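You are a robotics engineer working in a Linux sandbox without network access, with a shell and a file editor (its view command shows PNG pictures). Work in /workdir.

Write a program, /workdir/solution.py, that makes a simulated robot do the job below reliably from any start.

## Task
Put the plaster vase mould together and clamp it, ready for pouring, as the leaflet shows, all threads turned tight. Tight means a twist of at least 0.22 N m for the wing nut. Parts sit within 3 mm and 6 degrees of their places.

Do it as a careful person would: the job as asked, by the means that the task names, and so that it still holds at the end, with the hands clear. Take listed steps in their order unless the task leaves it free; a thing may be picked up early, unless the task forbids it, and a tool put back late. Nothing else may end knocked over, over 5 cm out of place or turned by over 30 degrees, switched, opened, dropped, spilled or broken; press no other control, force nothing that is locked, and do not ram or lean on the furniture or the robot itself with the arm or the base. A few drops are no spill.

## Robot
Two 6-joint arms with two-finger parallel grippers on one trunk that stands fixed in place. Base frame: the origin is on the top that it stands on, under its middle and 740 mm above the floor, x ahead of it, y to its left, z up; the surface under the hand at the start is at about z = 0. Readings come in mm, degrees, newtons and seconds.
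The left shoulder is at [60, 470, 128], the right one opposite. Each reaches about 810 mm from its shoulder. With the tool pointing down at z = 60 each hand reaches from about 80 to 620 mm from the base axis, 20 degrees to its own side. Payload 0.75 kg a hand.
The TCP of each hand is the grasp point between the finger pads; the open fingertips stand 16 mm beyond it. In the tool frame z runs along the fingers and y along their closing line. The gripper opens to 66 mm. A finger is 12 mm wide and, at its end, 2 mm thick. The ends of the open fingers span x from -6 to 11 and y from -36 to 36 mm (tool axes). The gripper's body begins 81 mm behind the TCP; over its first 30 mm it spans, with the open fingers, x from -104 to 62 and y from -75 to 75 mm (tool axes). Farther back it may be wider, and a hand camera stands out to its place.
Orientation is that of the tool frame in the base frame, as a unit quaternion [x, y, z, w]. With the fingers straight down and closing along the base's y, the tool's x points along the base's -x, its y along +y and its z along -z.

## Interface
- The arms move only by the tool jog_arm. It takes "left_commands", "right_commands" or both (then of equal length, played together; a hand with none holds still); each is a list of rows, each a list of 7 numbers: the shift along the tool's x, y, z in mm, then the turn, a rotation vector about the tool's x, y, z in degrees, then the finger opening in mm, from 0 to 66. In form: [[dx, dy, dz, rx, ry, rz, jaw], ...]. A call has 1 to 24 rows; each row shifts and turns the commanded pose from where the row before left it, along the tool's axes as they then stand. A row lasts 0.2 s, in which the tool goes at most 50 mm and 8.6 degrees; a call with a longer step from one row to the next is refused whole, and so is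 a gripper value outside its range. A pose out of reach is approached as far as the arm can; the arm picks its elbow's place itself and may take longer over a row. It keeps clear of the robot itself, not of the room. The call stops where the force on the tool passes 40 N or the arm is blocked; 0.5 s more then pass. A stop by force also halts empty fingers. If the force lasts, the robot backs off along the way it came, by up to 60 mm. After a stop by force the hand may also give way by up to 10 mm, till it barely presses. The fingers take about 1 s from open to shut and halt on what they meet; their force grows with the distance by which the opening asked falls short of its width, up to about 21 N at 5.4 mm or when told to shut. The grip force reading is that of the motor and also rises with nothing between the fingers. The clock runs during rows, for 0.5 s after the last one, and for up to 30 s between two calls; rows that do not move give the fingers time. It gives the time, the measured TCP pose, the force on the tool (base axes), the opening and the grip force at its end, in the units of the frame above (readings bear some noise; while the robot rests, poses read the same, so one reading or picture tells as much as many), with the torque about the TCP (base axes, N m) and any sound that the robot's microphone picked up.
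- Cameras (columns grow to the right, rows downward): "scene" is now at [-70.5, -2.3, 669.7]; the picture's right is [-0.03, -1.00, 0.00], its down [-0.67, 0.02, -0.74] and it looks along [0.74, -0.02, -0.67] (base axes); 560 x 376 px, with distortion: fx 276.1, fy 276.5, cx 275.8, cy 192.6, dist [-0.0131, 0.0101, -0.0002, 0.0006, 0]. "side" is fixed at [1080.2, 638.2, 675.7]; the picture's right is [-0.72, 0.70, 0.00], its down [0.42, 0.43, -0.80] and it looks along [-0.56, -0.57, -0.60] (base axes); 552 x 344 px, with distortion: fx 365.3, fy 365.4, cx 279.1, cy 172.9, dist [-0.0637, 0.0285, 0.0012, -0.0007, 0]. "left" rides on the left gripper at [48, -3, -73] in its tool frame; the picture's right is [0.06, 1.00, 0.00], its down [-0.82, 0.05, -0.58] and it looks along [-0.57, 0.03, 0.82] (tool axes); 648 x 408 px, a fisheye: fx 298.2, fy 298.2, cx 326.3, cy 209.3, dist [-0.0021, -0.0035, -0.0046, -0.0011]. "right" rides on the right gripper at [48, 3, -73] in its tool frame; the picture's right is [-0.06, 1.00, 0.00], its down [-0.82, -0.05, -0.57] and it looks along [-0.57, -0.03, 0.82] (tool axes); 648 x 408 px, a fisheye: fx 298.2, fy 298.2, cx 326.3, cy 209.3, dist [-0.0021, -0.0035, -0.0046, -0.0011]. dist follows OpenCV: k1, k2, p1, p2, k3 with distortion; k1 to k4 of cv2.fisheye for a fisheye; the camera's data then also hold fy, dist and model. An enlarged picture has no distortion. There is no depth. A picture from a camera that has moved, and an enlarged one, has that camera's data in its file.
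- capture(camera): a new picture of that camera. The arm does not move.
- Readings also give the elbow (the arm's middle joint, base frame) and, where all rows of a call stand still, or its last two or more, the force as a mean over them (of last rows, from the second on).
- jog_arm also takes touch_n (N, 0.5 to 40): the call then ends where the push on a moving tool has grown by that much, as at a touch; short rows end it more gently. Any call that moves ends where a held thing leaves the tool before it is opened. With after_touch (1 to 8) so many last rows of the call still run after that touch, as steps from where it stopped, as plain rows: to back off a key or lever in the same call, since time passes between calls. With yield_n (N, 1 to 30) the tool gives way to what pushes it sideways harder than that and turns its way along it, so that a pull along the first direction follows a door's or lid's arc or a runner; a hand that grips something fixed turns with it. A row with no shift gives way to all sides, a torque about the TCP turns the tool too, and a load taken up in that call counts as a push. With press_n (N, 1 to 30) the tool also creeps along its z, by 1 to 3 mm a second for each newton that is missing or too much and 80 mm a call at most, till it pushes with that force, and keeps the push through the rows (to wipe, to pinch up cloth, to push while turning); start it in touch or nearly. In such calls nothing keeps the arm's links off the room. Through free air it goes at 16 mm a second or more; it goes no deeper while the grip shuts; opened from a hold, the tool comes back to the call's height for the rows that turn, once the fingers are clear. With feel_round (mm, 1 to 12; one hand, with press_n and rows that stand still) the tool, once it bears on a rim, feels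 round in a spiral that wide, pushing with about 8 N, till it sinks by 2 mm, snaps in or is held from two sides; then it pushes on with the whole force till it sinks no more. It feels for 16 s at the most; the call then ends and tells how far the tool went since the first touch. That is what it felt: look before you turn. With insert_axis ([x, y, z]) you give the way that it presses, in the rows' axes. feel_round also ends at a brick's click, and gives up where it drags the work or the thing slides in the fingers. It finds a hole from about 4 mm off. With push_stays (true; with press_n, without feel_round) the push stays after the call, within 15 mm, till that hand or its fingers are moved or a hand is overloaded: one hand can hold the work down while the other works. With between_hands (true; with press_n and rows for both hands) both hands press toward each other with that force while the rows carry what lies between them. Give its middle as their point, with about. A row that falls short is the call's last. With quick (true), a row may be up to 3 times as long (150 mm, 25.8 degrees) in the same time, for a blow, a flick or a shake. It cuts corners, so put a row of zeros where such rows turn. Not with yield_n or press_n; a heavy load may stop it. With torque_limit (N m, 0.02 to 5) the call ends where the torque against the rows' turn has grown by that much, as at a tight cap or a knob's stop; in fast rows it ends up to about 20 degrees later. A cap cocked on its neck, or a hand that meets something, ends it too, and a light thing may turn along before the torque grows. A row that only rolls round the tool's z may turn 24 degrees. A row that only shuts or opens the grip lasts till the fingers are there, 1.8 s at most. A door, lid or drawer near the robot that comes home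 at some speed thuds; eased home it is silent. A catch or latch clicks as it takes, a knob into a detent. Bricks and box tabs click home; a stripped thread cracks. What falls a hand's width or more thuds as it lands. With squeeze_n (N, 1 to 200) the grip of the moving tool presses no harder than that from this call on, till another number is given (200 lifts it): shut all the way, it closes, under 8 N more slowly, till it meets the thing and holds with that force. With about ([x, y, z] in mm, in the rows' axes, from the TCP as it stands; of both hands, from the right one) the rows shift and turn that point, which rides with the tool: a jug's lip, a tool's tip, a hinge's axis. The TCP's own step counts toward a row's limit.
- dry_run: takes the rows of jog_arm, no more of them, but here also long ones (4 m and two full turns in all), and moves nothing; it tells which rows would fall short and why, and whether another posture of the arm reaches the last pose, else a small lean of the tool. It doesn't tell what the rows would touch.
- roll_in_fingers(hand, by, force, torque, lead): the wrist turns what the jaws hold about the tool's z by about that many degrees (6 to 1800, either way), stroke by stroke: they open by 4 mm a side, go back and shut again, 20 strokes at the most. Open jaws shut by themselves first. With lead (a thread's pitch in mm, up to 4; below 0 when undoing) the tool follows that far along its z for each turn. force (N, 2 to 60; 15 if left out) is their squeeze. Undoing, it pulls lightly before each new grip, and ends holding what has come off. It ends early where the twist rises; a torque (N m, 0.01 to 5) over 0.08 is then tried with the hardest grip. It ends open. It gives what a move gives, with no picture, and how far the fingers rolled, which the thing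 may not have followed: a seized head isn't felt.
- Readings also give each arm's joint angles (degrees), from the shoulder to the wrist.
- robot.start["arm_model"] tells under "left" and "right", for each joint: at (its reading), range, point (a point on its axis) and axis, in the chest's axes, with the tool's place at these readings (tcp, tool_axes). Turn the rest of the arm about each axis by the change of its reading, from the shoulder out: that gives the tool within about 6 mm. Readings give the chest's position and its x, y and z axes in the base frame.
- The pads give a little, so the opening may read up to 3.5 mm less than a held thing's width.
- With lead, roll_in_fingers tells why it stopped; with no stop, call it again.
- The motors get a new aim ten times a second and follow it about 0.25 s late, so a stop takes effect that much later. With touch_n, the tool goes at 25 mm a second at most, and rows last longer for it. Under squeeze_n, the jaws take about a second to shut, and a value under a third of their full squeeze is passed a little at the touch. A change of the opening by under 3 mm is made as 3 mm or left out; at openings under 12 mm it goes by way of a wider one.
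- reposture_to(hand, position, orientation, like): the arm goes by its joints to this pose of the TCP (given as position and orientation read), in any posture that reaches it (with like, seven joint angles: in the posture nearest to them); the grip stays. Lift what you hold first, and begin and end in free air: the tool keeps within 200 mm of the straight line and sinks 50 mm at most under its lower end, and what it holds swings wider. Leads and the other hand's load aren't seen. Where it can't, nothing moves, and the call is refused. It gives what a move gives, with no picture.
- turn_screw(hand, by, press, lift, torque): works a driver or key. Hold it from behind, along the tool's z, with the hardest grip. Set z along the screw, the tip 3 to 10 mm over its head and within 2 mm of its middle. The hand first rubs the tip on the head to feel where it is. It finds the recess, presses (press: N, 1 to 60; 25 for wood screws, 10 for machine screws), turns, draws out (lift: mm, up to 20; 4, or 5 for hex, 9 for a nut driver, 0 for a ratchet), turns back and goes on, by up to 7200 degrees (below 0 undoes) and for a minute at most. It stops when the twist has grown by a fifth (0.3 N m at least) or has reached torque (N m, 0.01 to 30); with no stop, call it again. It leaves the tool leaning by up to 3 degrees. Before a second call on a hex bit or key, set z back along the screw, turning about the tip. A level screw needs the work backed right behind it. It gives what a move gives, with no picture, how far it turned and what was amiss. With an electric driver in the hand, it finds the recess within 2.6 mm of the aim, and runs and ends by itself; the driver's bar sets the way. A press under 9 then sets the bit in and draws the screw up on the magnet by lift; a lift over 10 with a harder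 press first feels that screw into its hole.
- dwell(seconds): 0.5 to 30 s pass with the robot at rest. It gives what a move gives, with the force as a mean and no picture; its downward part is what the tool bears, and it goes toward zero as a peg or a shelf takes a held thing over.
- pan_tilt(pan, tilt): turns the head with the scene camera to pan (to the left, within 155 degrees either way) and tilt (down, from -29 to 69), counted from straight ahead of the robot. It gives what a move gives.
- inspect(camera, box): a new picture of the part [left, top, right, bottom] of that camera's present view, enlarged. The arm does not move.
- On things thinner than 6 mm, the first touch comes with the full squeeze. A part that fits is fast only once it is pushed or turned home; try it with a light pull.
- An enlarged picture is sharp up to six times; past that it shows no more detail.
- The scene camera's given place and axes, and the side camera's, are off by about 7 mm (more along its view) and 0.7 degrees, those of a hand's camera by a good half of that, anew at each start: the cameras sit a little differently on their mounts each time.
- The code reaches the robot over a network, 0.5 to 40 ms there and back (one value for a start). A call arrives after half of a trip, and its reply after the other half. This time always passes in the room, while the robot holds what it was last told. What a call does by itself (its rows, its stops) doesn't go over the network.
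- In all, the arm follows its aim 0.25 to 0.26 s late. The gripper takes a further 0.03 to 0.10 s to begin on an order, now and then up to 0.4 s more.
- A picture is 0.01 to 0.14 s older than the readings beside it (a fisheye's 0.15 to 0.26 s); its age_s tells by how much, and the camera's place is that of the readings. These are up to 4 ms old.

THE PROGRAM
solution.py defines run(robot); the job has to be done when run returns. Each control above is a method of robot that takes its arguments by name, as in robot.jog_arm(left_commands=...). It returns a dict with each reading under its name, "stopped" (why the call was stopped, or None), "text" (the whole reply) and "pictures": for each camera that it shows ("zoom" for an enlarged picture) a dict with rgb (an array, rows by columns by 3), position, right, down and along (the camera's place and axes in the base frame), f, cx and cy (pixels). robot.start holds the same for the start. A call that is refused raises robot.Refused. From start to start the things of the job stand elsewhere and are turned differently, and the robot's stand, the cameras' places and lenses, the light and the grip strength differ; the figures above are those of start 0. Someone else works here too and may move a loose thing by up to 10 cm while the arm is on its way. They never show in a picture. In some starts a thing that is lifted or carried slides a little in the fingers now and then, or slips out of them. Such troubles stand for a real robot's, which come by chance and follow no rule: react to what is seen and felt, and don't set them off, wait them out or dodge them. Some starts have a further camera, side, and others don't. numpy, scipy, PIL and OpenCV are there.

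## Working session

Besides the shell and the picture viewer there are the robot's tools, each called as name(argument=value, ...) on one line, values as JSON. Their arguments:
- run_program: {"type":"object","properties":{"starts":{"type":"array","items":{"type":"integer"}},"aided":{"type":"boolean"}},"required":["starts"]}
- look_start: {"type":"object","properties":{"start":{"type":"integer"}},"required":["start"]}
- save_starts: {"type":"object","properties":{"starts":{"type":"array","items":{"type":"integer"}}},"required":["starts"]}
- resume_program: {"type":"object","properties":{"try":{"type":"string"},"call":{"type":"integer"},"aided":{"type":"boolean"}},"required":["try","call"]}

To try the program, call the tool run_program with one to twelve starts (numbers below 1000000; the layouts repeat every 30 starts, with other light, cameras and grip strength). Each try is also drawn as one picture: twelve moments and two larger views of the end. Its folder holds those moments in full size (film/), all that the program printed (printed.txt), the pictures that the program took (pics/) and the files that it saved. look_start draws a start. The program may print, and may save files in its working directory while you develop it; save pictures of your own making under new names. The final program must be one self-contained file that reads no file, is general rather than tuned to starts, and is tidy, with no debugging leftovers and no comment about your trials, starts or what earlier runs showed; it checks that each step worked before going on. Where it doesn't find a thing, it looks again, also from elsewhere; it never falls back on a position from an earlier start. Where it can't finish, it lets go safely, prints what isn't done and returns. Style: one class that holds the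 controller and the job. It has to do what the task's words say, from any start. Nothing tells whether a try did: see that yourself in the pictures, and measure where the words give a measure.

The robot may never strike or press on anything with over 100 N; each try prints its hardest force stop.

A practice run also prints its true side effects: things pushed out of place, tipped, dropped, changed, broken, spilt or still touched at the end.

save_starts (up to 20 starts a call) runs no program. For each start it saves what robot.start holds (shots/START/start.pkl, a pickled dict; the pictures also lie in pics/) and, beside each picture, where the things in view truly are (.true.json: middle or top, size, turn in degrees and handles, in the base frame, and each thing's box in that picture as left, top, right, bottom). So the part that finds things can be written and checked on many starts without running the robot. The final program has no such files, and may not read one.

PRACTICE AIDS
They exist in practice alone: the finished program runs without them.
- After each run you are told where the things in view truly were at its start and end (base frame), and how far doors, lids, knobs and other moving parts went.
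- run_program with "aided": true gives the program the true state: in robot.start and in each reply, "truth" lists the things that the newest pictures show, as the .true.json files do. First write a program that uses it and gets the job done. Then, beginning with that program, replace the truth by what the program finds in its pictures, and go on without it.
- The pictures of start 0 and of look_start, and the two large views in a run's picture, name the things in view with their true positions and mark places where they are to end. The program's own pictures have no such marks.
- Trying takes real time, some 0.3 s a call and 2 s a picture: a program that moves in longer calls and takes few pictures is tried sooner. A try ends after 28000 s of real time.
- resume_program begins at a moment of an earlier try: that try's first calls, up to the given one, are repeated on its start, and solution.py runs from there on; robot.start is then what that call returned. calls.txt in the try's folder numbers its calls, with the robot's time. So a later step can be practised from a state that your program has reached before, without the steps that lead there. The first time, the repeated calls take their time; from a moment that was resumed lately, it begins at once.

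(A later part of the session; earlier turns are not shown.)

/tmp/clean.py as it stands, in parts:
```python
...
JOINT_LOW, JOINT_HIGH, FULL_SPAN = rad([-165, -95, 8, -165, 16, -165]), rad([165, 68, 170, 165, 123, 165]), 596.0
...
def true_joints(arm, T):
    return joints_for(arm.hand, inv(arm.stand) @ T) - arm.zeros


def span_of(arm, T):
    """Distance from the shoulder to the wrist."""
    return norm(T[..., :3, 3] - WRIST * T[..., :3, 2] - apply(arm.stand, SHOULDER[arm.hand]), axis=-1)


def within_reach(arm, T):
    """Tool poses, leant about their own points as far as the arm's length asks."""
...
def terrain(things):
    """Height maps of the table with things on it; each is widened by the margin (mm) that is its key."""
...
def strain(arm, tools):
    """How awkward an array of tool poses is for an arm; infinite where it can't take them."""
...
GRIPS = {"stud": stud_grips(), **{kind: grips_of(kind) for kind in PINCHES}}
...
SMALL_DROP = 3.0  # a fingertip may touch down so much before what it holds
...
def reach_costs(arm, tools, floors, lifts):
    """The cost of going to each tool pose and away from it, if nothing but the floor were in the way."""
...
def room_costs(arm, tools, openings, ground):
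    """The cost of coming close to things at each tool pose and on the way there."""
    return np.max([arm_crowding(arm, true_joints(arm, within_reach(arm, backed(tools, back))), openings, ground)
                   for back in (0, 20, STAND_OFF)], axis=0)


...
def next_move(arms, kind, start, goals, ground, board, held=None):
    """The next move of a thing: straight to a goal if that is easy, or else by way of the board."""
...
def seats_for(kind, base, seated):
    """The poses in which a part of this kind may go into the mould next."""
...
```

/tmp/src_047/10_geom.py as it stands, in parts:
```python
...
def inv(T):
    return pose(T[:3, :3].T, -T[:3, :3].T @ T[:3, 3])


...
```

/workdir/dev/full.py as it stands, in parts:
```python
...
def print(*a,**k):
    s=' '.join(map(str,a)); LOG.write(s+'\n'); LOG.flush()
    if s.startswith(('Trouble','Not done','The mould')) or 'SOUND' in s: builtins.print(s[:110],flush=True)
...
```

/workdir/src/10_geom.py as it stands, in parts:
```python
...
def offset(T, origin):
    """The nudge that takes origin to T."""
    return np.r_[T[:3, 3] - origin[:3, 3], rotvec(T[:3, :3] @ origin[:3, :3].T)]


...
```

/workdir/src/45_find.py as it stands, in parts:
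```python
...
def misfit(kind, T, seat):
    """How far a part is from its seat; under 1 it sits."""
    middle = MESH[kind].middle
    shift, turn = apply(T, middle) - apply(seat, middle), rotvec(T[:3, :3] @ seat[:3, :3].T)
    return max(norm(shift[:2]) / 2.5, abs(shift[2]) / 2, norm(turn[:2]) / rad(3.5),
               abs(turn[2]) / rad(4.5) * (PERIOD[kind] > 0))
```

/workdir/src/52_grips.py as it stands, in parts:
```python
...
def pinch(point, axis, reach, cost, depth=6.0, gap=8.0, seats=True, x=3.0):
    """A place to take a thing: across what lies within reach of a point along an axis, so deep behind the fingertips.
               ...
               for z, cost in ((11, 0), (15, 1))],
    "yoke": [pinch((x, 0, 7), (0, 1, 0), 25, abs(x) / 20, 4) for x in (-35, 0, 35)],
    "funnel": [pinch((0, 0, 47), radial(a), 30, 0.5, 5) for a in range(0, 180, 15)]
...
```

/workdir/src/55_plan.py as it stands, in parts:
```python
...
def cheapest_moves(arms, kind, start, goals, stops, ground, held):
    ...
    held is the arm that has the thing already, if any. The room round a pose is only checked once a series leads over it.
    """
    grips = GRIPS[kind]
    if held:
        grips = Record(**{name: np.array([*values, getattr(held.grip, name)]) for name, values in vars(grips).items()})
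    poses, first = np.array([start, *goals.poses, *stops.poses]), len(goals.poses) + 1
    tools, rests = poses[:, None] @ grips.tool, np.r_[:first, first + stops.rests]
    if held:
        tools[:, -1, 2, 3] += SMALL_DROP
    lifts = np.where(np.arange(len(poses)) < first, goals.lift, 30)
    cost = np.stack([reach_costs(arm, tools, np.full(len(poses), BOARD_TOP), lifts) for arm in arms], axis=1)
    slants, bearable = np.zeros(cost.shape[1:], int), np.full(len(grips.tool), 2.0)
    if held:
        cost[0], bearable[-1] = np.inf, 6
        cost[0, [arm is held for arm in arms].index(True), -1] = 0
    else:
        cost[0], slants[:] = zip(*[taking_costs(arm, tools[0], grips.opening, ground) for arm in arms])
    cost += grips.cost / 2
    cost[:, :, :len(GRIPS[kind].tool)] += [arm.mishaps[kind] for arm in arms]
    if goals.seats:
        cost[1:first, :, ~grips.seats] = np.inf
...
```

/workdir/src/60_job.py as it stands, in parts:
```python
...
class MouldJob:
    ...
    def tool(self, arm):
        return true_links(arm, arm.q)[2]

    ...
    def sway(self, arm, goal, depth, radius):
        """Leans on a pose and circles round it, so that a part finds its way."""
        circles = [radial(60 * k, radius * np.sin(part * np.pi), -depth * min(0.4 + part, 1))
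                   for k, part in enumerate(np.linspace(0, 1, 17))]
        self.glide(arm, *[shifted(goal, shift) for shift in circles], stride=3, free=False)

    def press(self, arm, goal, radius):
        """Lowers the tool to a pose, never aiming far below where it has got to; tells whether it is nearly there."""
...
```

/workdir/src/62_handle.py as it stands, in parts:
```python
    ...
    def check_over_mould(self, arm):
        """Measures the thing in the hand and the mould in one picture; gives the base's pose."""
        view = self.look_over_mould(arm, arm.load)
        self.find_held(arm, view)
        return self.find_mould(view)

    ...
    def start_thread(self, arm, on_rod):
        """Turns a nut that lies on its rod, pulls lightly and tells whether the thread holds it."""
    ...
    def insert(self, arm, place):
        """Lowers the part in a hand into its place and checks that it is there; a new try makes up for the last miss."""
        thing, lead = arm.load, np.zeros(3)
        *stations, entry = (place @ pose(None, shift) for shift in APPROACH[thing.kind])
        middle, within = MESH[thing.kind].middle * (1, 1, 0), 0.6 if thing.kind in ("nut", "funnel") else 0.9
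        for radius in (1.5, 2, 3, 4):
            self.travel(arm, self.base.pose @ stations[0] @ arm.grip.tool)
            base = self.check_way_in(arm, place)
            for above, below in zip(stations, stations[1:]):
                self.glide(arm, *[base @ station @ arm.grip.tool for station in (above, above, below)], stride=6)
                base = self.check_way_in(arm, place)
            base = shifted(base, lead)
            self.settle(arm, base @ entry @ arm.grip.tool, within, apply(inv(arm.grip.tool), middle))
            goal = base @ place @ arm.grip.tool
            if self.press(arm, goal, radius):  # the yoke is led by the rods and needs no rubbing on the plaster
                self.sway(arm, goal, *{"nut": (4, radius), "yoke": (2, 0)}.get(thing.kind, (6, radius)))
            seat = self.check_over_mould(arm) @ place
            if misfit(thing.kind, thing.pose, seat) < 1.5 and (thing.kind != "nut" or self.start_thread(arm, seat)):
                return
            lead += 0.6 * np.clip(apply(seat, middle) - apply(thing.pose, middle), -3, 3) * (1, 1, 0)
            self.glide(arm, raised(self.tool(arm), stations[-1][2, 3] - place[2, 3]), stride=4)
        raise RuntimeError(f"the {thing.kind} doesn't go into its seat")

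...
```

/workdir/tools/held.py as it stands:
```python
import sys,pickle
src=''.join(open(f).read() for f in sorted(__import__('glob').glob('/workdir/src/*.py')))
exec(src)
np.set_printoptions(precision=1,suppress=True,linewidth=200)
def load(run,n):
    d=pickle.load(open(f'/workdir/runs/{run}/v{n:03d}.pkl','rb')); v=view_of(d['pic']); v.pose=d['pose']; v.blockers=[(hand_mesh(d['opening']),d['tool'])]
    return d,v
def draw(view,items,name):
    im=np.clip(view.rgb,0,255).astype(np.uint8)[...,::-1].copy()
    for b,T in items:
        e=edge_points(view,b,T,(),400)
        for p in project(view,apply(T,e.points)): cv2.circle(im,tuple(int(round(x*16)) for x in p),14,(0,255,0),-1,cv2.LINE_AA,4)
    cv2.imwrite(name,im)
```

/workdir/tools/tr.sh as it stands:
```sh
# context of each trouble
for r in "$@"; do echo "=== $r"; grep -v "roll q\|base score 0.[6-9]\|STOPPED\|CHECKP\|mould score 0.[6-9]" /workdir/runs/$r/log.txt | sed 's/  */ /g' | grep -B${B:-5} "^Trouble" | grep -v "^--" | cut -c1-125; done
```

```bash
cd /workdir; python3 - <<'E'
import sys; sys.path.insert(0,'tools'); from ed import *
sub('src/52_grips.py','''    "yoke": [pinch((x, 0, 7), (0, 1, 0), 25, abs(x) / 20, 4) for x in (-35, 0, 35)],''','''    "yoke": [pinch((x, 0, 8.5), (0, 1, 0), 25, abs(x) / 20, 3) for x in (-35, 0, 35)],  # high, to spare the collar''')
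E
B=14 sh tools/tr.sh 066_start261 | cut -c1-160; B=14 sh tools/tr.sh 066_start199 | cut -c1-160; B=8 sh tools/tr.sh 066_start205 | cut -c1-160; grep -h STOPPED runs/066_start261/log.txt | grep force | cut -c1-400
```

```text
=== 066_start261
 new ba(367,-77,90/0) fu(414,297,-0/1) ho(506,140,92/0) yo(326,221,90/0) co(544,320,-39/0) si(372,-393,-76/0) si(505,-418,-37
[19] calibrate left
[62] calibrate right
[124] draw_base
 plan nut left cost 4.9 n1 lean 37/52 s0 w41 at [ 0. 7. 26.] from [307. 52.] t89 r-1 to [495. -50. 12.] t0 0.6s
 v13 nut score 0.84 share 0.95 moved [ 0.2 -0.4 0.5 1.2 3.6 0.2]
 plan nut left cost 5.2 n1 lean 30/60 s0 w41 at [ 0. 8. 25.] from [307. 51.] t90 r2 to [495. -50. 12.] t0 0.9s
 v14 nut score 0.79 share 0.96 moved [ 0.2 -0. 0.8 0.2 0.3 0.2]
 plan nut left cost 6.9 n1 lean 38/52 s0 w41 at [ 0. 7. 26.] from [307. 51.] t90 r3 to [496. 40. 12.] t0 0.6s
 v15 nut score 0.85 share 0.95 moved [ 0.1 0.4 0.8 -0.3 -0.7 -0.2]
 closed 11.5 30.8
 v16 nut score 0.31 share 0.54 moved [-1.5 0.4 -0.8 -1.9 1.8 -2.1]
 v16 nut score 0.35 share 0.53 moved [-1.1 1.5 0.4 -1.1 -0. -3.3]
 v16 nut score 0.38 share 0.40 moved [ 0.9 1. -1.2 1.8 -0.3 -1.1]
Trouble: the nut isn't seen in the hand.
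 plan yoke left cost 1.2 n1 lean 15/15 s0 w44 at [ 6. -0. 16.] from [326. 225.] t0 r0 to [363. -37. 128.] t0 0.0s
 v69 yoke score 0.85 share 0.71 moved [-0. 0.1 -0. 0. 0.1 -0. ]
 settle 8 calls, left [0.2 0.5 4.3]
 press 32.2 24>24.4 16>18.8 11>10.8 3>2.3
 v70 yoke score 0.88 share 0.69 moved [ 0. -0. 0.1 -0.7 -0. 0.1]
 misfit 2.05 [-0. -0.8 4.1 0.2 1.2 -0.2]
 v71 yoke score 0.88 share 0.71 moved [ 0. 0.1 -0. 0. -0.1 -0. ]
 settle 3 calls, left [ 0.4 -0.7 -0.2]
 press 27.7 20>21.6 14>21.1 ~14>16.2 8>16.2 ~8>10.5 2>7.9 ~2>6.2 -2>6.3 ~-2>4.8
 v72 yoke score 0.86 share 0.72 moved [-0.1 0.6 0.4 3.6 0.6 0.1]
 misfit 2.35 [ 0.1 -0.8 4.7 0.3 -3.3 -0. ]
 v73 yoke score 0.88 share 0.72 moved [ 0. 0. -0. -0.4 0.1 0. ]
 settle 8 calls, left [ 0.5 -2.4 0.4]
 press 28.3 20>22.3 14>20.6 ~14>15.8 8>8.5 1>6.5 ~1>1.3
Trouble: the left arm was stopped: stopped in row 13 (left hand): the force on the tool passed its limit at 40 N (the reading
=== 066_start199
 plan nut left cost 20.8 n3 lean 40/33 s0 w11 at [-6. 17. 6.] from [412. 398.] t80 r23 to [588. 13. 20.] t90 6.2s
 v83 nut score 0.86 share 0.82 moved [ 5.4 -2.7 1.1 -0.4 3.2 1.8]
 closed 10.2 33.4
 v84 nut score 0.81 share 0.56 moved [ 0.1 -0.3 -1.3 -2.2 -3.1 0.9]
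 plan nut left cost 25.6 n4 lean 38/7 s0 w11 at [-4. 19. 6.] from [418. 395.] t78 r25 to [441. 219. 20.] t90 5.8s
[1000] set_down left 
 v85 nut score 0.85 share 0.58 moved [ 0. -0.2 -0.1 -1.3 -0.7 1. ]
 plan nut left cost 18.1 n3 lean 3/33 s0 w11 at [-6. 11. 6.] from [441. 219.] t90 r-18 to [588. 13. 20.] t90 4.3s
 v86 nut score 0.89 share 0.74 moved [-0.7 0.2 0.2 -0.3 2.5 -1.5]
 closed 11.2 33.1
 v87 nut score 0.79 share 0.61 moved [-0.7 0.1 0.1 -0.4 -2. 0.8]
 plan nut left cost 24.3 n4 lean 6/5 s0 w11 at [-5. 11. 6.] from [440. 219.] t89 r-19 to [441. 219. 20.] t90 6.4s
[1051] set_down left 
 v88 nut score 0.80 share 0.60 moved [-0.1 -0.1 -0.1 -0.1 -0.5 0.3]
Trouble: the nut gets no nearer to its place.
=== 066_start205
 v19 nut score 0.06 share 0.87 moved [-13.2 3.1 0.1 1. 2.6 -2.1]
 v19 nut score 0.14 share 0.72 moved [-23.2 7.4 2.4 6.8 -6.4 2.9]
 v19 nut score 0.15 share 0.82 moved [-21.3 5.8 1.1 -6.1 -2.4 -2.2]
 v19 nut score 0.10 share 0.68 moved [-20.2 5.3 1.1 -5.6 3.9 1.7]
 v19 nut score 0.14 share 0.75 moved [-22.2 6.7 3.7 4.4 7.5 5.6]
 v19 nut score 0.14 share 0.74 moved [-21. 6.9 1.5 -3. 4.7 -4.4]
 v19 nut score 0.12 share 0.78 moved [-3.3 -0.1 1.3 -0.7 -3.1 0.2]
 v19 nut score 0.15 share 0.72 moved [-2.2 2.4 1.5 -5.1 0.3 -3.9]
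Trouble: the nut isn't where it was.
   STOPPED stopped in row 13 (left hand): the force on the tool passed its limit at 40 N (the readings are from after the stop); the commanded pose is now the measured one
```

```bash
cd /workdir; python3 - <<'E'
import sys; sys.path.insert(0,'tools'); from ed import *
sub('src/62_handle.py','''            if self.press(arm, goal, radius):  # the yoke is led by the rods and needs no rubbing on the plaster
                self.sway(arm, goal, *{"nut": (4, radius), "yoke": (2, 0)}.get(thing.kind, (6, radius)))
            seat = self.check_over_mould(arm) @ place
            if misfit(thing.kind, thing.pose, seat) < 1.5 and (thing.kind != "nut" or self.start_thread(arm, seat)):
                return
''','''            if self.press(arm, goal, radius) and not guided:
                self.sway(arm, goal, 4 if thing.kind == "nut" else 6, radius)
            seat = self.check_over_mould(arm) @ place
            there = misfit(thing.kind, thing.pose, seat) < (3 if guided else 1.5)
            if there and (thing.kind != "nut" or self.start_thread(arm, seat)):
                return
''')
sub('src/62_handle.py','''        for radius in (1.5, 2, 3, 4):
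''','''        guided = thing.kind == "yoke"  # it slides the last of the way down the rods and needs no push on the plaster
        for radius in (1.5, 2, 3, 4):
''')
E
cat > /tmp/h7.py <<'E'
exec(open('/workdir/tools/held.py').read())
run='066_start199'
import glob
cps=sorted(glob.glob(f'/workdir/runs/{run}/cp_*.pkl'),key=lambda f:int(f.split('_')[-1][:-4]))
cp=[c for c in (pickle.load(open(f,'rb')) for f in cps) if len(c['seated'])==8][0]
arms=cp['arms']; arm=arms[0]
d87,v=load(run,87); d88,_=load(run,88); d86,_=load(run,86)
nut=lambda d:min([T for k,T in d['things'] if k=='nut'],key=lambda T:T[2,3])
things=[Record(kind=k,pose=T) for k,T in d87['things'] if T is not nut(d87)]
ground=terrain(things); goals=seats_for('nut',cp['base'].pose,cp['seated'])
m=next_move(arms,'nut',nut(d86),goals,ground,cp['board']); print(m.count,m.cost,m.target[:3,3],m.grip.tool[:3,3])
G=inv(nut(d88))@d87['tool']; print(G[:3,3],np.degrees(offset(G,m.grip.tool)[3:]))
for name,g in (('nominal',m.grip.tool),('held',G)):
    t=(m.target@g)[None].copy()
    if name=='held': t[0,2,3]+=SMALL_DROP
    print(name,'span',span_of(arm,t),'strain',strain(arm,t),'reach',reach_costs(arm,t[None],np.array([12.]),np.array([30])),'room',room_costs(arm,t,m.grip.opening,ground),np.degrees(true_joints(arm,t)))
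E
python3 /tmp/h7.py
```

```text
3 18.073061 [588.5  12.7  20.5] [-6.  10.8  5.5]
[-5.  11.1  5.7] [ 0.6 -0.6 -2. ]
nominal span [593.3] strain [2.] reach [[2.4]] room [0.] [[ -38.    60.6   34.7  -12.9   54.8 -153. ]]
held span [599.9] strain [inf] reach [[inf]] room [0.] [[ -38.4   63.6   27.4  -10.5   60.5 -154.7]]
```

```bash
cd /workdir; python3 - <<'E'
import sys; sys.path.insert(0,'tools'); from ed import *
sub('src/55_plan.py','''        tools[:, -1, 2, 3] += SMALL_DROP
''','''        tools[:, -1, 2, 3] += SMALL_DROP
        nearly = first + np.flatnonzero(span_of(held, tools[first:, -1]) < FULL_SPAN + 8)
        if len(nearly):  # on the board a thing may be set down a little askew
            tools[nearly, -1] = within_reach(held, tools[nearly, -1])
''')
E
cat >> /tmp/h7.py <<'E'
arm.grip=m.grip; arm.grip.tool=G
m=next_move(arms,'nut',nut(d88),goals,ground,cp['board'],arm); print('held plan',m.count,m.cost,m.target[:3,3])
g=GRIPS['yoke']; print(len(g.tool),g.width.min(),g.width.max(),g.cost.min())
E
python3 /tmp/h7.py; awk 'length>125' src/*.py; sh tools/mk.sh full; (OMP_NUM_THREADS=1 timeout 300 python3 dev/test_plan.py 0 4 8 12 > /tmp/p1 & OMP_NUM_THREADS=1 timeout 300 python3 dev/test_plan.py 1 5 11 24 > /tmp/p2 & OMP_NUM_THREADS=1 timeout 300 python3 dev/test_plan.py 2 6 19 28 > /tmp/p3; wait); cat /tmp/p1 /tmp/p2 /tmp/p3 | cut -c1-200
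```

```text
3 18.073061 [588.5  12.7  20.5] [-6.  10.8  5.5]
[-5.  11.1  5.7] [ 0.6 -0.6 -2. ]
nominal span [593.3] strain [2.] reach [[2.4]] room [0.] [[ -38.    60.6   34.7  -12.9   54.8 -153. ]]
held span [599.9] strain [inf] reach [[inf]] room [0.] [[ -38.4   63.6   27.4  -10.5   60.5 -154.7]]
held plan 3 18.645126 [588.5  12.7  20.5]
102 44.0 44.0 0.0
0 28s DRAG3(386,-2,74) si9:R30/30R8/8 nu13:L40/35w12TL0/0 nu20:L29/48w11lR38/28w12TR0/0
4 34s DRAG2(391,4,71) si15:L50/45s24L8/8 nu10:L31/33w41TL0/0 nu23:L15/40s24w11lR45/22w12TR0/0
8 33s DRAG2(394,-7,105) si10:R22/22L15/15 nu12:L29/40s12w12TL0/0 nu21:L24/40w11lR45/22w12TR0/0
12 19s DRAG2(389,2,71) clear nut 7 si10:R25/22s12R15/15 nu22:L40/33s12w11lR45/22w12TR0/0
1 25s DRAG2(395,7,72) nu15:L46/28w12TL0/0 nu21:L37/33w11lR45/22w12TR0/0
5 26s DRAG2(380,-32,281) si9:R32/22s24 ho8:L15/15R30/30 nu10:L23/40w41TL0/0 nu19:L11/40w11lR45/22w12TR0/0
11 27s DRAG2(417,-2,87) nu10:L24/40w12TL0/0 nu20:L31/42s12w12TR0/0s15
24 21s DRAG2(366,-0,94) si11:R39/38s12R8/8 nu8:L32/33w41TL0/0 nu16:L15/51w12TR15/15w17uR0/0
2 17s DRAG2(399,-25,100) ho8:L0/0L30/30 nu9:L22/22w17uL0/0 nu18:R31/40s12w12TR0/0
6 23s DRAG2(408,-12,104) clear side 0 si10:R38/38R8/8 nu9:L20/40w41TL0/0 nu24:L49/40w11lR45/22w12TR0/0
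19 40s DRAG2(410,11,75) si9:R0/0L30/30 si8:R15/15R15/15 nu17:L16/40s12w41TL0/0 nu22:R14/15s12w12lR25/40w12TR0/0
28 20s DRAG1(413,-17,103) si8:R0/0L22/22 si14:L53/53L22/22 ho11:L30/30R30/30 nu13:L22/45w12TL0/0 nu19:R30/12w11lR25/40w12TR0/0
```

run_program(starts=[234,207,208,209,210,211,212,214,215,216,218,229])

```text
start 234: the program ran to its end; ended at 563 s after 411 calls; force stops 0; side effects: none; picture: runs/067_start234/film.png
truly, at the start (base frame, mm): mould base middle [398.0, -213.0, 81.0], turned 97.0 degrees; plaster mould side middle [541.0, -169.0, 50.0], turned -105.0 degrees; plaster mould side middle [611.0, -359.0, 50.0], turned -40.0 degrees; plaster mould side middle [441.0, -372.0, 50.0], turned 98.0 degrees; plaster mould side middle [614.0, -78.0, 50.0], turned 43.0 degrees; mould hoop middle [575.0, 226.0, 20.0], turned -169.0 degrees; plaster mould collar middle [530.0, 369.0, 21.0], turned -9.0 degrees; wooden yoke middle [327.0, 238.0, 29.0], turned 91.0 degrees; slip funnel middle [411.0, 314.0, 41.0], turned 91.0 degrees; wing nut middle [420.0, 217.0, 21.0], turned 159.0 degrees; wing nut middle [592.0, 40.0, 21.0], turned -149.0 degrees; vase mould leaflet middle [164.0, -36.0, 133.0], turned 89.0 degrees; mould ware board middle [457.0, -30.0, 16.0], turned 91.0 degrees
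truly, at the end (base frame, mm): mould base middle [367.0, -6.0, 81.0], turned 92.0 degrees; plaster mould side middle [400.0, -5.0, 78.0], turned 1.0 degrees; plaster mould side middle [368.0, -40.0, 78.0], turned -89.0 degrees; plaster mould side middle [474.0, -291.0, 29.0], turned -40.0 degrees; plaster mould side middle [366.0, 26.0, 78.0], turned 92.0 degrees; mould hoop middle [574.0, 246.0, 20.0], turned -170.0 degrees; plaster mould collar middle [530.0, 392.0, 21.0], turned -9.0 degrees; wooden yoke middle [326.0, 261.0, 29.0], turned 90.0 degrees; slip funnel middle [410.0, 341.0, 41.0], turned 90.0 degrees; wing nut middle [418.0, 240.0, 21.0], turned 158.0 degrees; wing nut middle [591.0, 63.0, 20.0], turned -150.0 degrees
Trouble: the right arm was stopped: stopped in row 5 (right hand): the held thing left the tool; the commanded
Trouble: the side isn't where it was.
Trouble: the side isn't seen in the hand.
Trouble: no hand can take the side where it has to go.
Trouble: no hand can take the side where it has to go.
Trouble: no hand can take the side where it has to go.
Trouble: no hand can take the side where it has to go.
Trouble: no hand can take the side where it has to go.
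Trouble: no hand can take the side where it has to go.
Trouble: no hand can take the side where it has to go.
Trouble: no hand can take the side where it has to go.
Not done: side, hoop, collar, yoke, nut, nut, funnel.

start 207: the program ran to its end; ended at 1413 s after 921 calls; force stops 0; side effects: none; picture: runs/067_start207/film.png
truly, at the start (base frame, mm): mould base middle [395.0, -42.0, 81.0], turned 113.0 degrees; plaster mould side middle [539.0, -200.0, 50.0], turned -168.0 degrees; plaster mould side middle [568.0, -297.0, 50.0], turned 89.0 degrees; plaster mould side middle [418.0, -260.0, 50.0], turned 74.0 degrees; plaster mould side middle [310.0, -237.0, 50.0], turned 3.0 degrees; mould hoop middle [540.0, 171.0, 20.0], turned 89.0 degrees; plaster mould collar middle [586.0, 296.0, 21.0], turned 163.0 degrees; wooden yoke middle [342.0, 246.0, 29.0], turned 89.0 degrees; slip funnel middle [441.0, 372.0, 39.0], turned -46.0 degrees; wing nut middle [603.0, -28.0, 21.0], turned -173.0 degrees; wing nut middle [604.0, 30.0, 21.0], turned -154.0 degrees; vase mould leaflet middle [169.0, -106.0, 133.0], turned 91.0 degrees; mould ware board middle [460.0, -27.0, 16.0], turned 89.0 degrees
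truly, at the end (base frame, mm): mould base middle [385.0, -5.0, 81.0], turned 104.0 degrees; plaster mould side middle [377.0, 27.0, 78.0], turned 104.0 degrees; plaster mould side middle [418.0, 3.0, 78.0], turned 14.0 degrees; plaster mould side middle [353.0, -13.0, 78.0], turned -166.0 degrees; plaster mould side middle [393.0, -38.0, 78.0], turned -76.0 degrees; mould hoop middle [386.0, -5.0, 80.0], turned 105.0 degrees; plaster mould collar middle [385.0, -5.0, 119.0], turned 104.0 degrees; wooden yoke middle [385.0, -5.0, 133.0], turned -76.0 degrees; slip funnel middle [385.0, -5.0, 147.0], turned 92.0 degrees; wing nut middle [404.0, -81.0, 149.0], turned -21.0 degrees; wing nut middle [366.0, 71.0, 149.0], turned 81.0 degrees
Trouble: the right arm was stopped: stopped in row 6 (right hand): the held thing left the tool; the commanded
The mould is together and clamped.

start 208: the program ran to its end; ended at 1333 s after 892 calls; force stops 0; side effects: none; picture: runs/067_start208/film.png
truly, at the start (base frame, mm): mould base middle [427.0, -11.0, 81.0], turned 91.0 degrees; plaster mould side middle [599.0, -23.0, 50.0], turned -134.0 degrees; plaster mould side middle [606.0, -335.0, 50.0], turned -76.0 degrees; plaster mould side middle [435.0, -234.0, 50.0], turned 40.0 degrees; plaster mould side middle [348.0, -323.0, 50.0], turned -64.0 degrees; mould hoop middle [446.0, 172.0, 20.0], turned 101.0 degrees; plaster mould collar middle [606.0, 348.0, 21.0], turned -4.0 degrees; wooden yoke middle [327.0, 257.0, 29.0], turned 91.0 degrees; slip funnel middle [455.0, 331.0, 39.0], turned 141.0 degrees; wing nut middle [608.0, -97.0, 21.0], turned -151.0 degrees; wing nut middle [599.0, 109.0, 21.0], turned 165.0 degrees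; vase mould leaflet middle [167.0, 3.0, 133.0], turned 89.0 degrees; mould ware board middle [457.0, -11.0, 16.0], turned 91.0 degrees
truly, at the end (base frame, mm): mould base middle [405.0, 3.0, 81.0], turned 104.0 degrees; plaster mould side middle [373.0, -5.0, 78.0], turned -166.0 degrees; plaster mould side middle [398.0, 35.0, 78.0], turned 104.0 degrees; plaster mould side middle [438.0, 10.0, 78.0], turned 14.0 degrees; plaster mould side middle [414.0, -30.0, 78.0], turned -77.0 degrees; mould hoop middle [406.0, 2.0, 80.0], turned -76.0 degrees; plaster mould collar middle [405.0, 3.0, 119.0], turned 14.0 degrees; wooden yoke middle [406.0, 2.0, 133.0], turned -76.0 degrees; slip funnel middle [406.0, 2.0, 147.0], turned 6.0 degrees; wing nut middle [424.0, -73.0, 149.0], turned 3.0 degrees; wing nut middle [387.0, 79.0, 149.0], turned 65.0 degrees
The mould is together and clamped.

start 209: the program ran to its end; ended at 1462 s after 955 calls; force stops 1, the hardest at 49 N; side effects: none; picture: runs/067_start209/film.png
truly, at the start (base frame, mm): mould base middle [413.0, -94.0, 81.0], turned 153.0 degrees; plaster mould side middle [495.0, -284.0, 50.0], turned 147.0 degrees; plaster mould side middle [614.0, -179.0, 50.0], turned 52.0 degrees; plaster mould side middle [447.0, -475.0, 50.0], turned 24.0 degrees; plaster mould side middle [361.0, -454.0, 50.0], turned -45.0 degrees; mould hoop middle [582.0, 76.0, 20.0], turned 89.0 degrees; plaster mould collar middle [605.0, 255.0, 21.0], turned -154.0 degrees; wooden yoke middle [326.0, 189.0, 29.0], turned 90.0 degrees; slip funnel middle [464.0, 325.0, 39.0], turned 38.0 degrees; wing nut middle [397.0, 79.0, 21.0], turned 30.0 degrees; wing nut middle [416.0, 166.0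, 21.0], turned -45.0 degrees; vase mould leaflet middle [166.0, -138.0, 133.0], turned 91.0 degrees; mould ware board middle [451.0, -81.0, 16.0], turned 90.0 degrees
truly, at the end (base frame, mm): mould base middle [398.0, -36.0, 81.0], turned 98.0 degrees; plaster mould side middle [403.0, -70.0, 78.0], turned -82.0 degrees; plaster mould side middle [365.0, -41.0, 78.0], turned -172.0 degrees; plaster mould side middle [431.0, -32.0, 78.0], turned 8.0 degrees; plaster mould side middle [394.0, -4.0, 78.0], turned 98.0 degrees; mould hoop middle [398.0, -38.0, 80.0], turned 98.0 degrees; plaster mould collar middle [398.0, -37.0, 119.0], turned -172.0 degrees; wooden yoke middle [398.0, -37.0, 133.0], turned -83.0 degrees; slip funnel middle [398.0, -37.0, 147.0], turned 162.0 degrees; wing nut middle [387.0, 41.0, 149.0], turned -114.0 degrees; wing nut middle [409.0, -114.0, 149.0], turned 174.0 degrees
Trouble: the left arm was stopped: stopped in row 5 (left hand): the force on the tool passed its limit at 49 
The mould is together and clamped.

start 210: the program ran to its end; ended at 1515 s after 982 calls; force stops 0; side effects: none; picture: runs/067_start210/film.png
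truly, at the start (base frame, mm): mould base middle [413.0, -26.0, 81.0], turned -169.0 degrees; plaster mould side middle [348.0, -193.0, 50.0], turned -71.0 degrees; plaster mould side middle [460.0, -187.0, 50.0], turned 72.0 degrees; plaster mould side middle [609.0, -62.0, 50.0], turned -32.0 degrees; plaster mould side middle [342.0, -330.0, 50.0], turned -138.0 degrees; mould hoop middle [585.0, 166.0, 20.0], turned 107.0 degrees; plaster mould collar middle [606.0, 372.0, 21.0], turned 30.0 degrees; wooden yoke middle [331.0, 257.0, 29.0], turned 91.0 degrees; slip funnel middle [416.0, 286.0, 39.0], turned 37.0 degrees; wing nut middle [611.0, 8.0, 21.0], turned -176.0 degrees; wing nut middle [473.0, 158.0, 21.0], turned -59.0 degrees; vase mould leaflet middle [166.0, -44.0, 133.0], turned 87.0 degrees; mould ware board middle [460.0, -11.0, 16.0], turned 91.0 degrees
truly, at the end (base frame, mm): mould base middle [386.0, 6.0, 81.0], turned -98.0 degrees; plaster mould side middle [392.0, 38.0, 78.0], turned 82.0 degrees; plaster mould side middle [382.0, -27.0, 78.0], turned -99.0 degrees; plaster mould side middle [354.0, 11.0, 78.0], turned 171.0 degrees; plaster mould side middle [420.0, 0.0, 78.0], turned -8.0 degrees; mould hoop middle [387.0, 5.0, 80.0], turned 82.0 degrees; plaster mould collar middle [387.0, 5.0, 119.0], turned -9.0 degrees; wooden yoke middle [387.0, 5.0, 133.0], turned -99.0 degrees; slip funnel middle [386.0, 5.0, 147.0], turned 147.0 degrees; wing nut middle [375.0, -71.0, 149.0], turned -176.0 degrees; wing nut middle [398.0, 83.0, 149.0], turned 70.0 degrees
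Trouble: the side isn't seen in the hand.
The mould is together and clamped.

start 211: the program ran to its end; ended at 1369 s after 889 calls; force stops 0; side effects: none; picture: runs/067_start211/film.png
truly, at the start (base frame, mm): mould base middle [421.0, -94.0, 81.0], turned -162.0 degrees; plaster mould side middle [578.0, -424.0, 50.0], turned 126.0 degrees; plaster mould side middle [561.0, -287.0, 50.0], turned 90.0 degrees; plaster mould side middle [340.0, -254.0, 50.0], turned 129.0 degrees; plaster mould side middle [459.0, -430.0, 50.0], turned 176.0 degrees; mould hoop middle [536.0, 215.0, 20.0], turned 96.0 degrees; plaster mould collar middle [580.0, 372.0, 21.0], turned -145.0 degrees; wooden yoke middle [330.0, 240.0, 29.0], turned 90.0 degrees; slip funnel middle [408.0, 271.0, 39.0], turned 8.0 degrees; wing nut middle [311.0, 52.0, 21.0], turned -150.0 degrees; wing nut middle [478.0, 402.0, 9.0], turned -70.0 degrees; vase mould leaflet middle [169.0, -23.0, 133.0], turned 91.0 degrees; mould ware board middle [455.0, -30.0, 16.0], turned 90.0 degrees
truly, at the end (base frame, mm): mould base middle [408.0, 7.0, 81.0], turned -103.0 degrees; plaster mould side middle [400.0, -26.0, 78.0], turned -103.0 degrees; plaster mould side middle [375.0, 14.0, 78.0], turned 167.0 degrees; plaster mould side middle [416.0, 39.0, 78.0], turned 77.0 degrees; plaster mould side middle [440.0, -1.0, 78.0], turned -13.0 degrees; mould hoop middle [408.0, 5.0, 80.0], turned 77.0 degrees; plaster mould collar middle [408.0, 6.0, 119.0], turned -103.0 degrees; wooden yoke middle [408.0, 6.0, 133.0], turned -103.0 degrees; slip funnel middle [408.0, 5.0, 147.0], turned 43.0 degrees; wing nut middle [426.0, 83.0, 149.0], turned 83.0 degrees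; wing nut middle [390.0, -69.0, 149.0], turned 179.0 degrees
The mould is together and clamped.

start 212: the program ran to its end; ended at 1429 s after 955 calls; force stops 0; side effects: none; picture: runs/067_start212/film.png
truly, at the start (base frame, mm): mould base middle [425.0, -80.0, 81.0], turned 90.0 degrees; plaster mould side middle [401.0, -373.0, 50.0], turned 16.0 degrees; plaster mould side middle [561.0, -196.0, 50.0], turned -117.0 degrees; plaster mould side middle [579.0, -374.0, 50.0], turned 59.0 degrees; plaster mould side middle [586.0, -447.0, 50.0], turned 80.0 degrees; mould hoop middle [530.0, 120.0, 20.0], turned 90.0 degrees; plaster mould collar middle [563.0, 308.0, 21.0], turned -79.0 degrees; wooden yoke middle [330.0, 190.0, 29.0], turned 90.0 degrees; slip funnel middle [411.0, 202.0, 39.0], turned -36.0 degrees; wing nut middle [405.0, 100.0, 23.0], turned 90.0 degrees; wing nut middle [300.0, -36.0, 21.0], turned 20.0 degrees; vase mould leaflet middle [169.0, -67.0, 133.0], turned 90.0 degrees; mould ware board middle [455.0, -80.0, 16.0], turned 90.0 degrees
truly, at the end (base frame, mm): mould base middle [401.0, -29.0, 81.0], turned 102.0 degrees; plaster mould side middle [408.0, -61.0, 78.0], turned -78.0 degrees; plaster mould side middle [433.0, -22.0, 78.0], turned 12.0 degrees; plaster mould side middle [394.0, 4.0, 78.0], turned 102.0 degrees; plaster mould side middle [368.0, -36.0, 78.0], turned -168.0 degrees; mould hoop middle [401.0, -29.0, 80.0], turned -78.0 degrees; plaster mould collar middle [401.0, -29.0, 119.0], turned -78.0 degrees; wooden yoke middle [401.0, -30.0, 133.0], turned -78.0 degrees; slip funnel middle [401.0, -30.0, 147.0], turned 100.0 degrees; wing nut middle [384.0, 48.0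, 149.0], turned 62.0 degrees; wing nut middle [417.0, -105.0, 149.0], turned 176.0 degrees
The mould is together and clamped.

start 214: the program ran to its end; ended at 1399 s after 920 calls; force stops 0; side effects: none; picture: runs/067_start214/film.png
truly, at the start (base frame, mm): mould base middle [419.0, -22.0, 81.0], turned -153.0 degrees; plaster mould side middle [507.0, -383.0, 50.0], turned 67.0 degrees; plaster mould side middle [574.0, -287.0, 50.0], turned 91.0 degrees; plaster mould side middle [608.0, -25.0, 50.0], turned -163.0 degrees; plaster mould side middle [403.0, -318.0, 50.0], turned 179.0 degrees; mould hoop middle [461.0, 216.0, 20.0], turned -10.0 degrees; plaster mould collar middle [601.0, 378.0, 21.0], turned 130.0 degrees; wooden yoke middle [329.0, 285.0, 29.0], turned 90.0 degrees; slip funnel middle [414.0, 360.0, 41.0], turned 90.0 degrees; wing nut middle [600.0, 114.0, 21.0], turned -86.0 degrees; wing nut middle [269.0, 365.0, 7.0], turned -73.0 degrees; vase mould leaflet middle [163.0, 7.0, 133.0], turned 89.0 degrees; mould ware board middle [452.0, 15.0, 16.0], turned 90.0 degrees
truly, at the end (base frame, mm): mould base middle [388.0, 30.0, 81.0], turned -94.0 degrees; plaster mould side middle [421.0, 28.0, 78.0], turned -4.0 degrees; plaster mould side middle [390.0, 63.0, 78.0], turned 86.0 degrees; plaster mould side middle [354.0, 32.0, 78.0], turned 176.0 degrees; plaster mould side middle [385.0, -3.0, 78.0], turned -94.0 degrees; mould hoop middle [388.0, 30.0, 80.0], turned 86.0 degrees; plaster mould collar middle [387.0, 30.0, 119.0], turned 86.0 degrees; wooden yoke middle [388.0, 31.0, 133.0], turned -94.0 degrees; slip funnel middle [388.0, 30.0, 147.0], turned 175.0 degrees; wing nut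 middle [394.0, 107.0, 149.0], turned 80.0 degrees; wing nut middle [382.0, -48.0, 149.0], turned -176.0 degrees
The mould is together and clamped.

start 215: the program ran to its end; ended at 1372 s after 902 calls; force stops 0; side effects: none; picture: runs/067_start215/film.png
truly, at the start (base frame, mm): mould base middle [418.0, -31.0, 81.0], turned 174.0 degrees; plaster mould side middle [304.0, -263.0, 50.0], turned -137.0 degrees; plaster mould side middle [587.0, -52.0, 50.0], turned -156.0 degrees; plaster mould side middle [399.0, -304.0, 50.0], turned 32.0 degrees; plaster mould side middle [375.0, -385.0, 50.0], turned -84.0 degrees; mould hoop middle [611.0, 187.0, 20.0], turned 30.0 degrees; plaster mould collar middle [565.0, 420.0, 21.0], turned -18.0 degrees; wooden yoke middle [336.0, 284.0, 29.0], turned 90.0 degrees; slip funnel middle [438.0, 283.0, 39.0], turned -13.0 degrees; wing nut middle [364.0, 442.0, 10.0], turned 32.0 degrees; wing nut middle [459.0, 158.0, 21.0], turned 1.0 degrees; vase mould leaflet middle [171.0, 43.0, 133.0], turned 88.0 degrees; mould ware board middle [463.0, 15.0, 16.0], turned 90.0 degrees
truly, at the end (base frame, mm): mould base middle [382.0, -20.0, 81.0], turned 94.0 degrees; plaster mould side middle [384.0, -54.0, 78.0], turned -87.0 degrees; plaster mould side middle [349.0, -22.0, 78.0], turned -177.0 degrees; plaster mould side middle [415.0, -19.0, 78.0], turned 4.0 degrees; plaster mould side middle [380.0, 13.0, 78.0], turned 93.0 degrees; mould hoop middle [382.0, -21.0, 80.0], turned 93.0 degrees; plaster mould collar middle [382.0, -21.0, 119.0], turned -177.0 degrees; wooden yoke middle [383.0, -20.0, 133.0], turned -86.0 degrees; slip funnel middle [383.0, -21.0, 147.0], turned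 77.0 degrees; wing nut middle [387.0, -98.0, 149.0], turned 179.0 degrees; wing nut middle [377.0, 58.0, 149.0], turned 81.0 degrees
The mould is together and clamped.

start 216: the program ran to its end; ended at 1455 s after 964 calls; force stops 0; side effects: none; picture: runs/067_start216/film.png
truly, at the start (base frame, mm): mould base middle [541.0, -186.0, 81.0], turned 86.0 degrees; plaster mould side middle [576.0, 5.0, 50.0], turned 125.0 degrees; plaster mould side middle [487.0, -360.0, 50.0], turned 179.0 degrees; plaster mould side middle [401.0, 47.0, 50.0], turned -137.0 degrees; plaster mould side middle [360.0, -257.0, 50.0], turned 34.0 degrees; mould hoop middle [521.0, 137.0, 20.0], turned -160.0 degrees; plaster mould collar middle [587.0, 337.0, 21.0], turned -157.0 degrees; wooden yoke middle [329.0, 237.0, 29.0], turned 91.0 degrees; slip funnel middle [413.0, 314.0, 41.0], turned 91.0 degrees; wing nut middle [445.0, 397.0, 10.0], turned -43.0 degrees; wing nut middle [307.0, 91.0, 21.0], turned -173.0 degrees; vase mould leaflet middle [166.0, -20.0, 133.0], turned 90.0 degrees; mould ware board middle [459.0, -30.0, 16.0], turned 91.0 degrees
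truly, at the end (base frame, mm): mould base middle [358.0, -52.0, 81.0], turned 91.0 degrees; plaster mould side middle [357.0, -19.0, 78.0], turned 90.0 degrees; plaster mould side middle [357.0, -85.0, 78.0], turned -90.0 degrees; plaster mould side middle [324.0, -52.0, 78.0], turned -180.0 degrees; plaster mould side middle [391.0, -52.0, 78.0], turned 0.0 degrees; mould hoop middle [356.0, -52.0, 80.0], turned -90.0 degrees; plaster mould collar middle [357.0, -52.0, 119.0], turned -180.0 degrees; wooden yoke middle [357.0, -53.0, 133.0], turned -90.0 degrees; slip funnel middle [357.0, -52.0, 147.0], turned -179.0 degrees; wing nut middle [358.0, -130.0, 149.0], turned -175.0 degrees; wing nut middle [357.0, 26.0, 149.0], turned 69.0 degrees
The mould is together and clamped.

start 218: the program ran to its end; ended at 1400 s after 784 calls; force stops 0; side effects: none; picture: runs/067_start218/film.png
truly, at the start (base frame, mm): mould base middle [413.0, -33.0, 81.0], turned 157.0 degrees; plaster mould side middle [473.0, -379.0, 50.0], turned -73.0 degrees; plaster mould side middle [574.0, -132.0, 50.0], turned -8.0 degrees; plaster mould side middle [521.0, -230.0, 50.0], turned -85.0 degrees; plaster mould side middle [358.0, -374.0, 50.0], turned 15.0 degrees; mould hoop middle [543.0, 186.0, 20.0], turned 45.0 degrees; plaster mould collar middle [530.0, 355.0, 21.0], turned 90.0 degrees; wooden yoke middle [330.0, 290.0, 29.0], turned 90.0 degrees; slip funnel middle [415.0, 365.0, 41.0], turned 90.0 degrees; wing nut middle [611.0, 319.0, 21.0], turned 71.0 degrees; wing nut middle [454.0, 452.0, 9.0], turned 73.0 degrees; vase mould leaflet middle [170.0, 10.0, 133.0], turned 89.0 degrees; mould ware board middle [455.0, 20.0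, 16.0], turned 90.0 degrees
truly, at the end (base frame, mm): mould base middle [384.0, 0.0, 81.0], turned 95.0 degrees; plaster mould side middle [418.0, 3.0, 78.0], turned 6.0 degrees; plaster mould side middle [381.0, 33.0, 78.0], turned 95.0 degrees; plaster mould side middle [351.0, -3.0, 78.0], turned -175.0 degrees; plaster mould side middle [387.0, -33.0, 78.0], turned -85.0 degrees; mould hoop middle [385.0, -1.0, 80.0], turned 96.0 degrees; plaster mould collar middle [385.0, 0.0, 119.0], turned -175.0 degrees; wooden yoke middle [413.0, 76.0, 91.0], turned -110.0 degrees; slip funnel middle [415.0, 366.0, 41.0], turned 90.0 degrees; wing nut middle [609.0, 317.0, 20.0], turned 71.0 degrees; wing nut middle [454.0, 454.0, 9.0], turned 72.0 degrees
Trouble: the left arm was stopped: stopped in row 10 (left hand): the held thing left the tool; the commanded 
Trouble: no yoke is within reach.
Trouble: no yoke is within reach.
Trouble: no yoke is within reach.
Trouble: no yoke is within reach.
Trouble: no yoke is within reach.
Trouble: no yoke is within reach.
Trouble: no yoke is within reach.
Trouble: no yoke is within reach.
Trouble: no yoke is within reach.
Not done: yoke, nut, nut, funnel.

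start 229: the program ran to its end; ended at 1520 s after 997 calls; force stops 0; side effects: none; picture: runs/067_start229/film.png
truly, at the start (base frame, mm): mould base middle [404.0, -50.0, 81.0], turned -167.0 degrees; plaster mould side middle [495.0, -196.0, 50.0], turned -118.0 degrees; plaster mould side middle [581.0, -319.0, 50.0], turned 53.0 degrees; plaster mould side middle [381.0, -349.0, 50.0], turned -127.0 degrees; plaster mould side middle [594.0, -182.0, 50.0], turned -43.0 degrees; mould hoop middle [485.0, 157.0, 20.0], turned 55.0 degrees; plaster mould collar middle [573.0, 317.0, 21.0], turned -61.0 degrees; wooden yoke middle [324.0, 225.0, 29.0], turned 90.0 degrees; slip funnel middle [408.0, 301.0, 41.0], turned 90.0 degrees; wing nut middle [331.0, 88.0, 21.0], turned 54.0 degrees; wing nut middle [414.0, 385.0, 10.0], turned -35.0 degrees; vase mould leaflet middle [171.0, -42.0, 133.0], turned 90.0 degrees; mould ware board middle [451.0, -44.0, 16.0], turned 90.0 degrees
truly, at the end (base frame, mm): mould base middle [381.0, -22.0, 81.0], turned -92.0 degrees; plaster mould side middle [414.0, -24.0, 78.0], turned -2.0 degrees; plaster mould side middle [382.0, 11.0, 78.0], turned 87.0 degrees; plaster mould side middle [379.0, -56.0, 78.0], turned -93.0 degrees; plaster mould side middle [347.0, -22.0, 78.0], turned 177.0 degrees; mould hoop middle [380.0, -24.0, 80.0], turned 88.0 degrees; plaster mould collar middle [380.0, -23.0, 119.0], turned -92.0 degrees; wooden yoke middle [381.0, -23.0, 133.0], turned -92.0 degrees; slip funnel middle [381.0, -23.0, 147.0], turned -148.0 degrees; wing nut middle [377.0, -100.0, 149.0], turned -179.0 degrees; wing nut middle [384.0, 55.0, 149.0], turned 77.0 degrees
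The mould is together and clamped.
```

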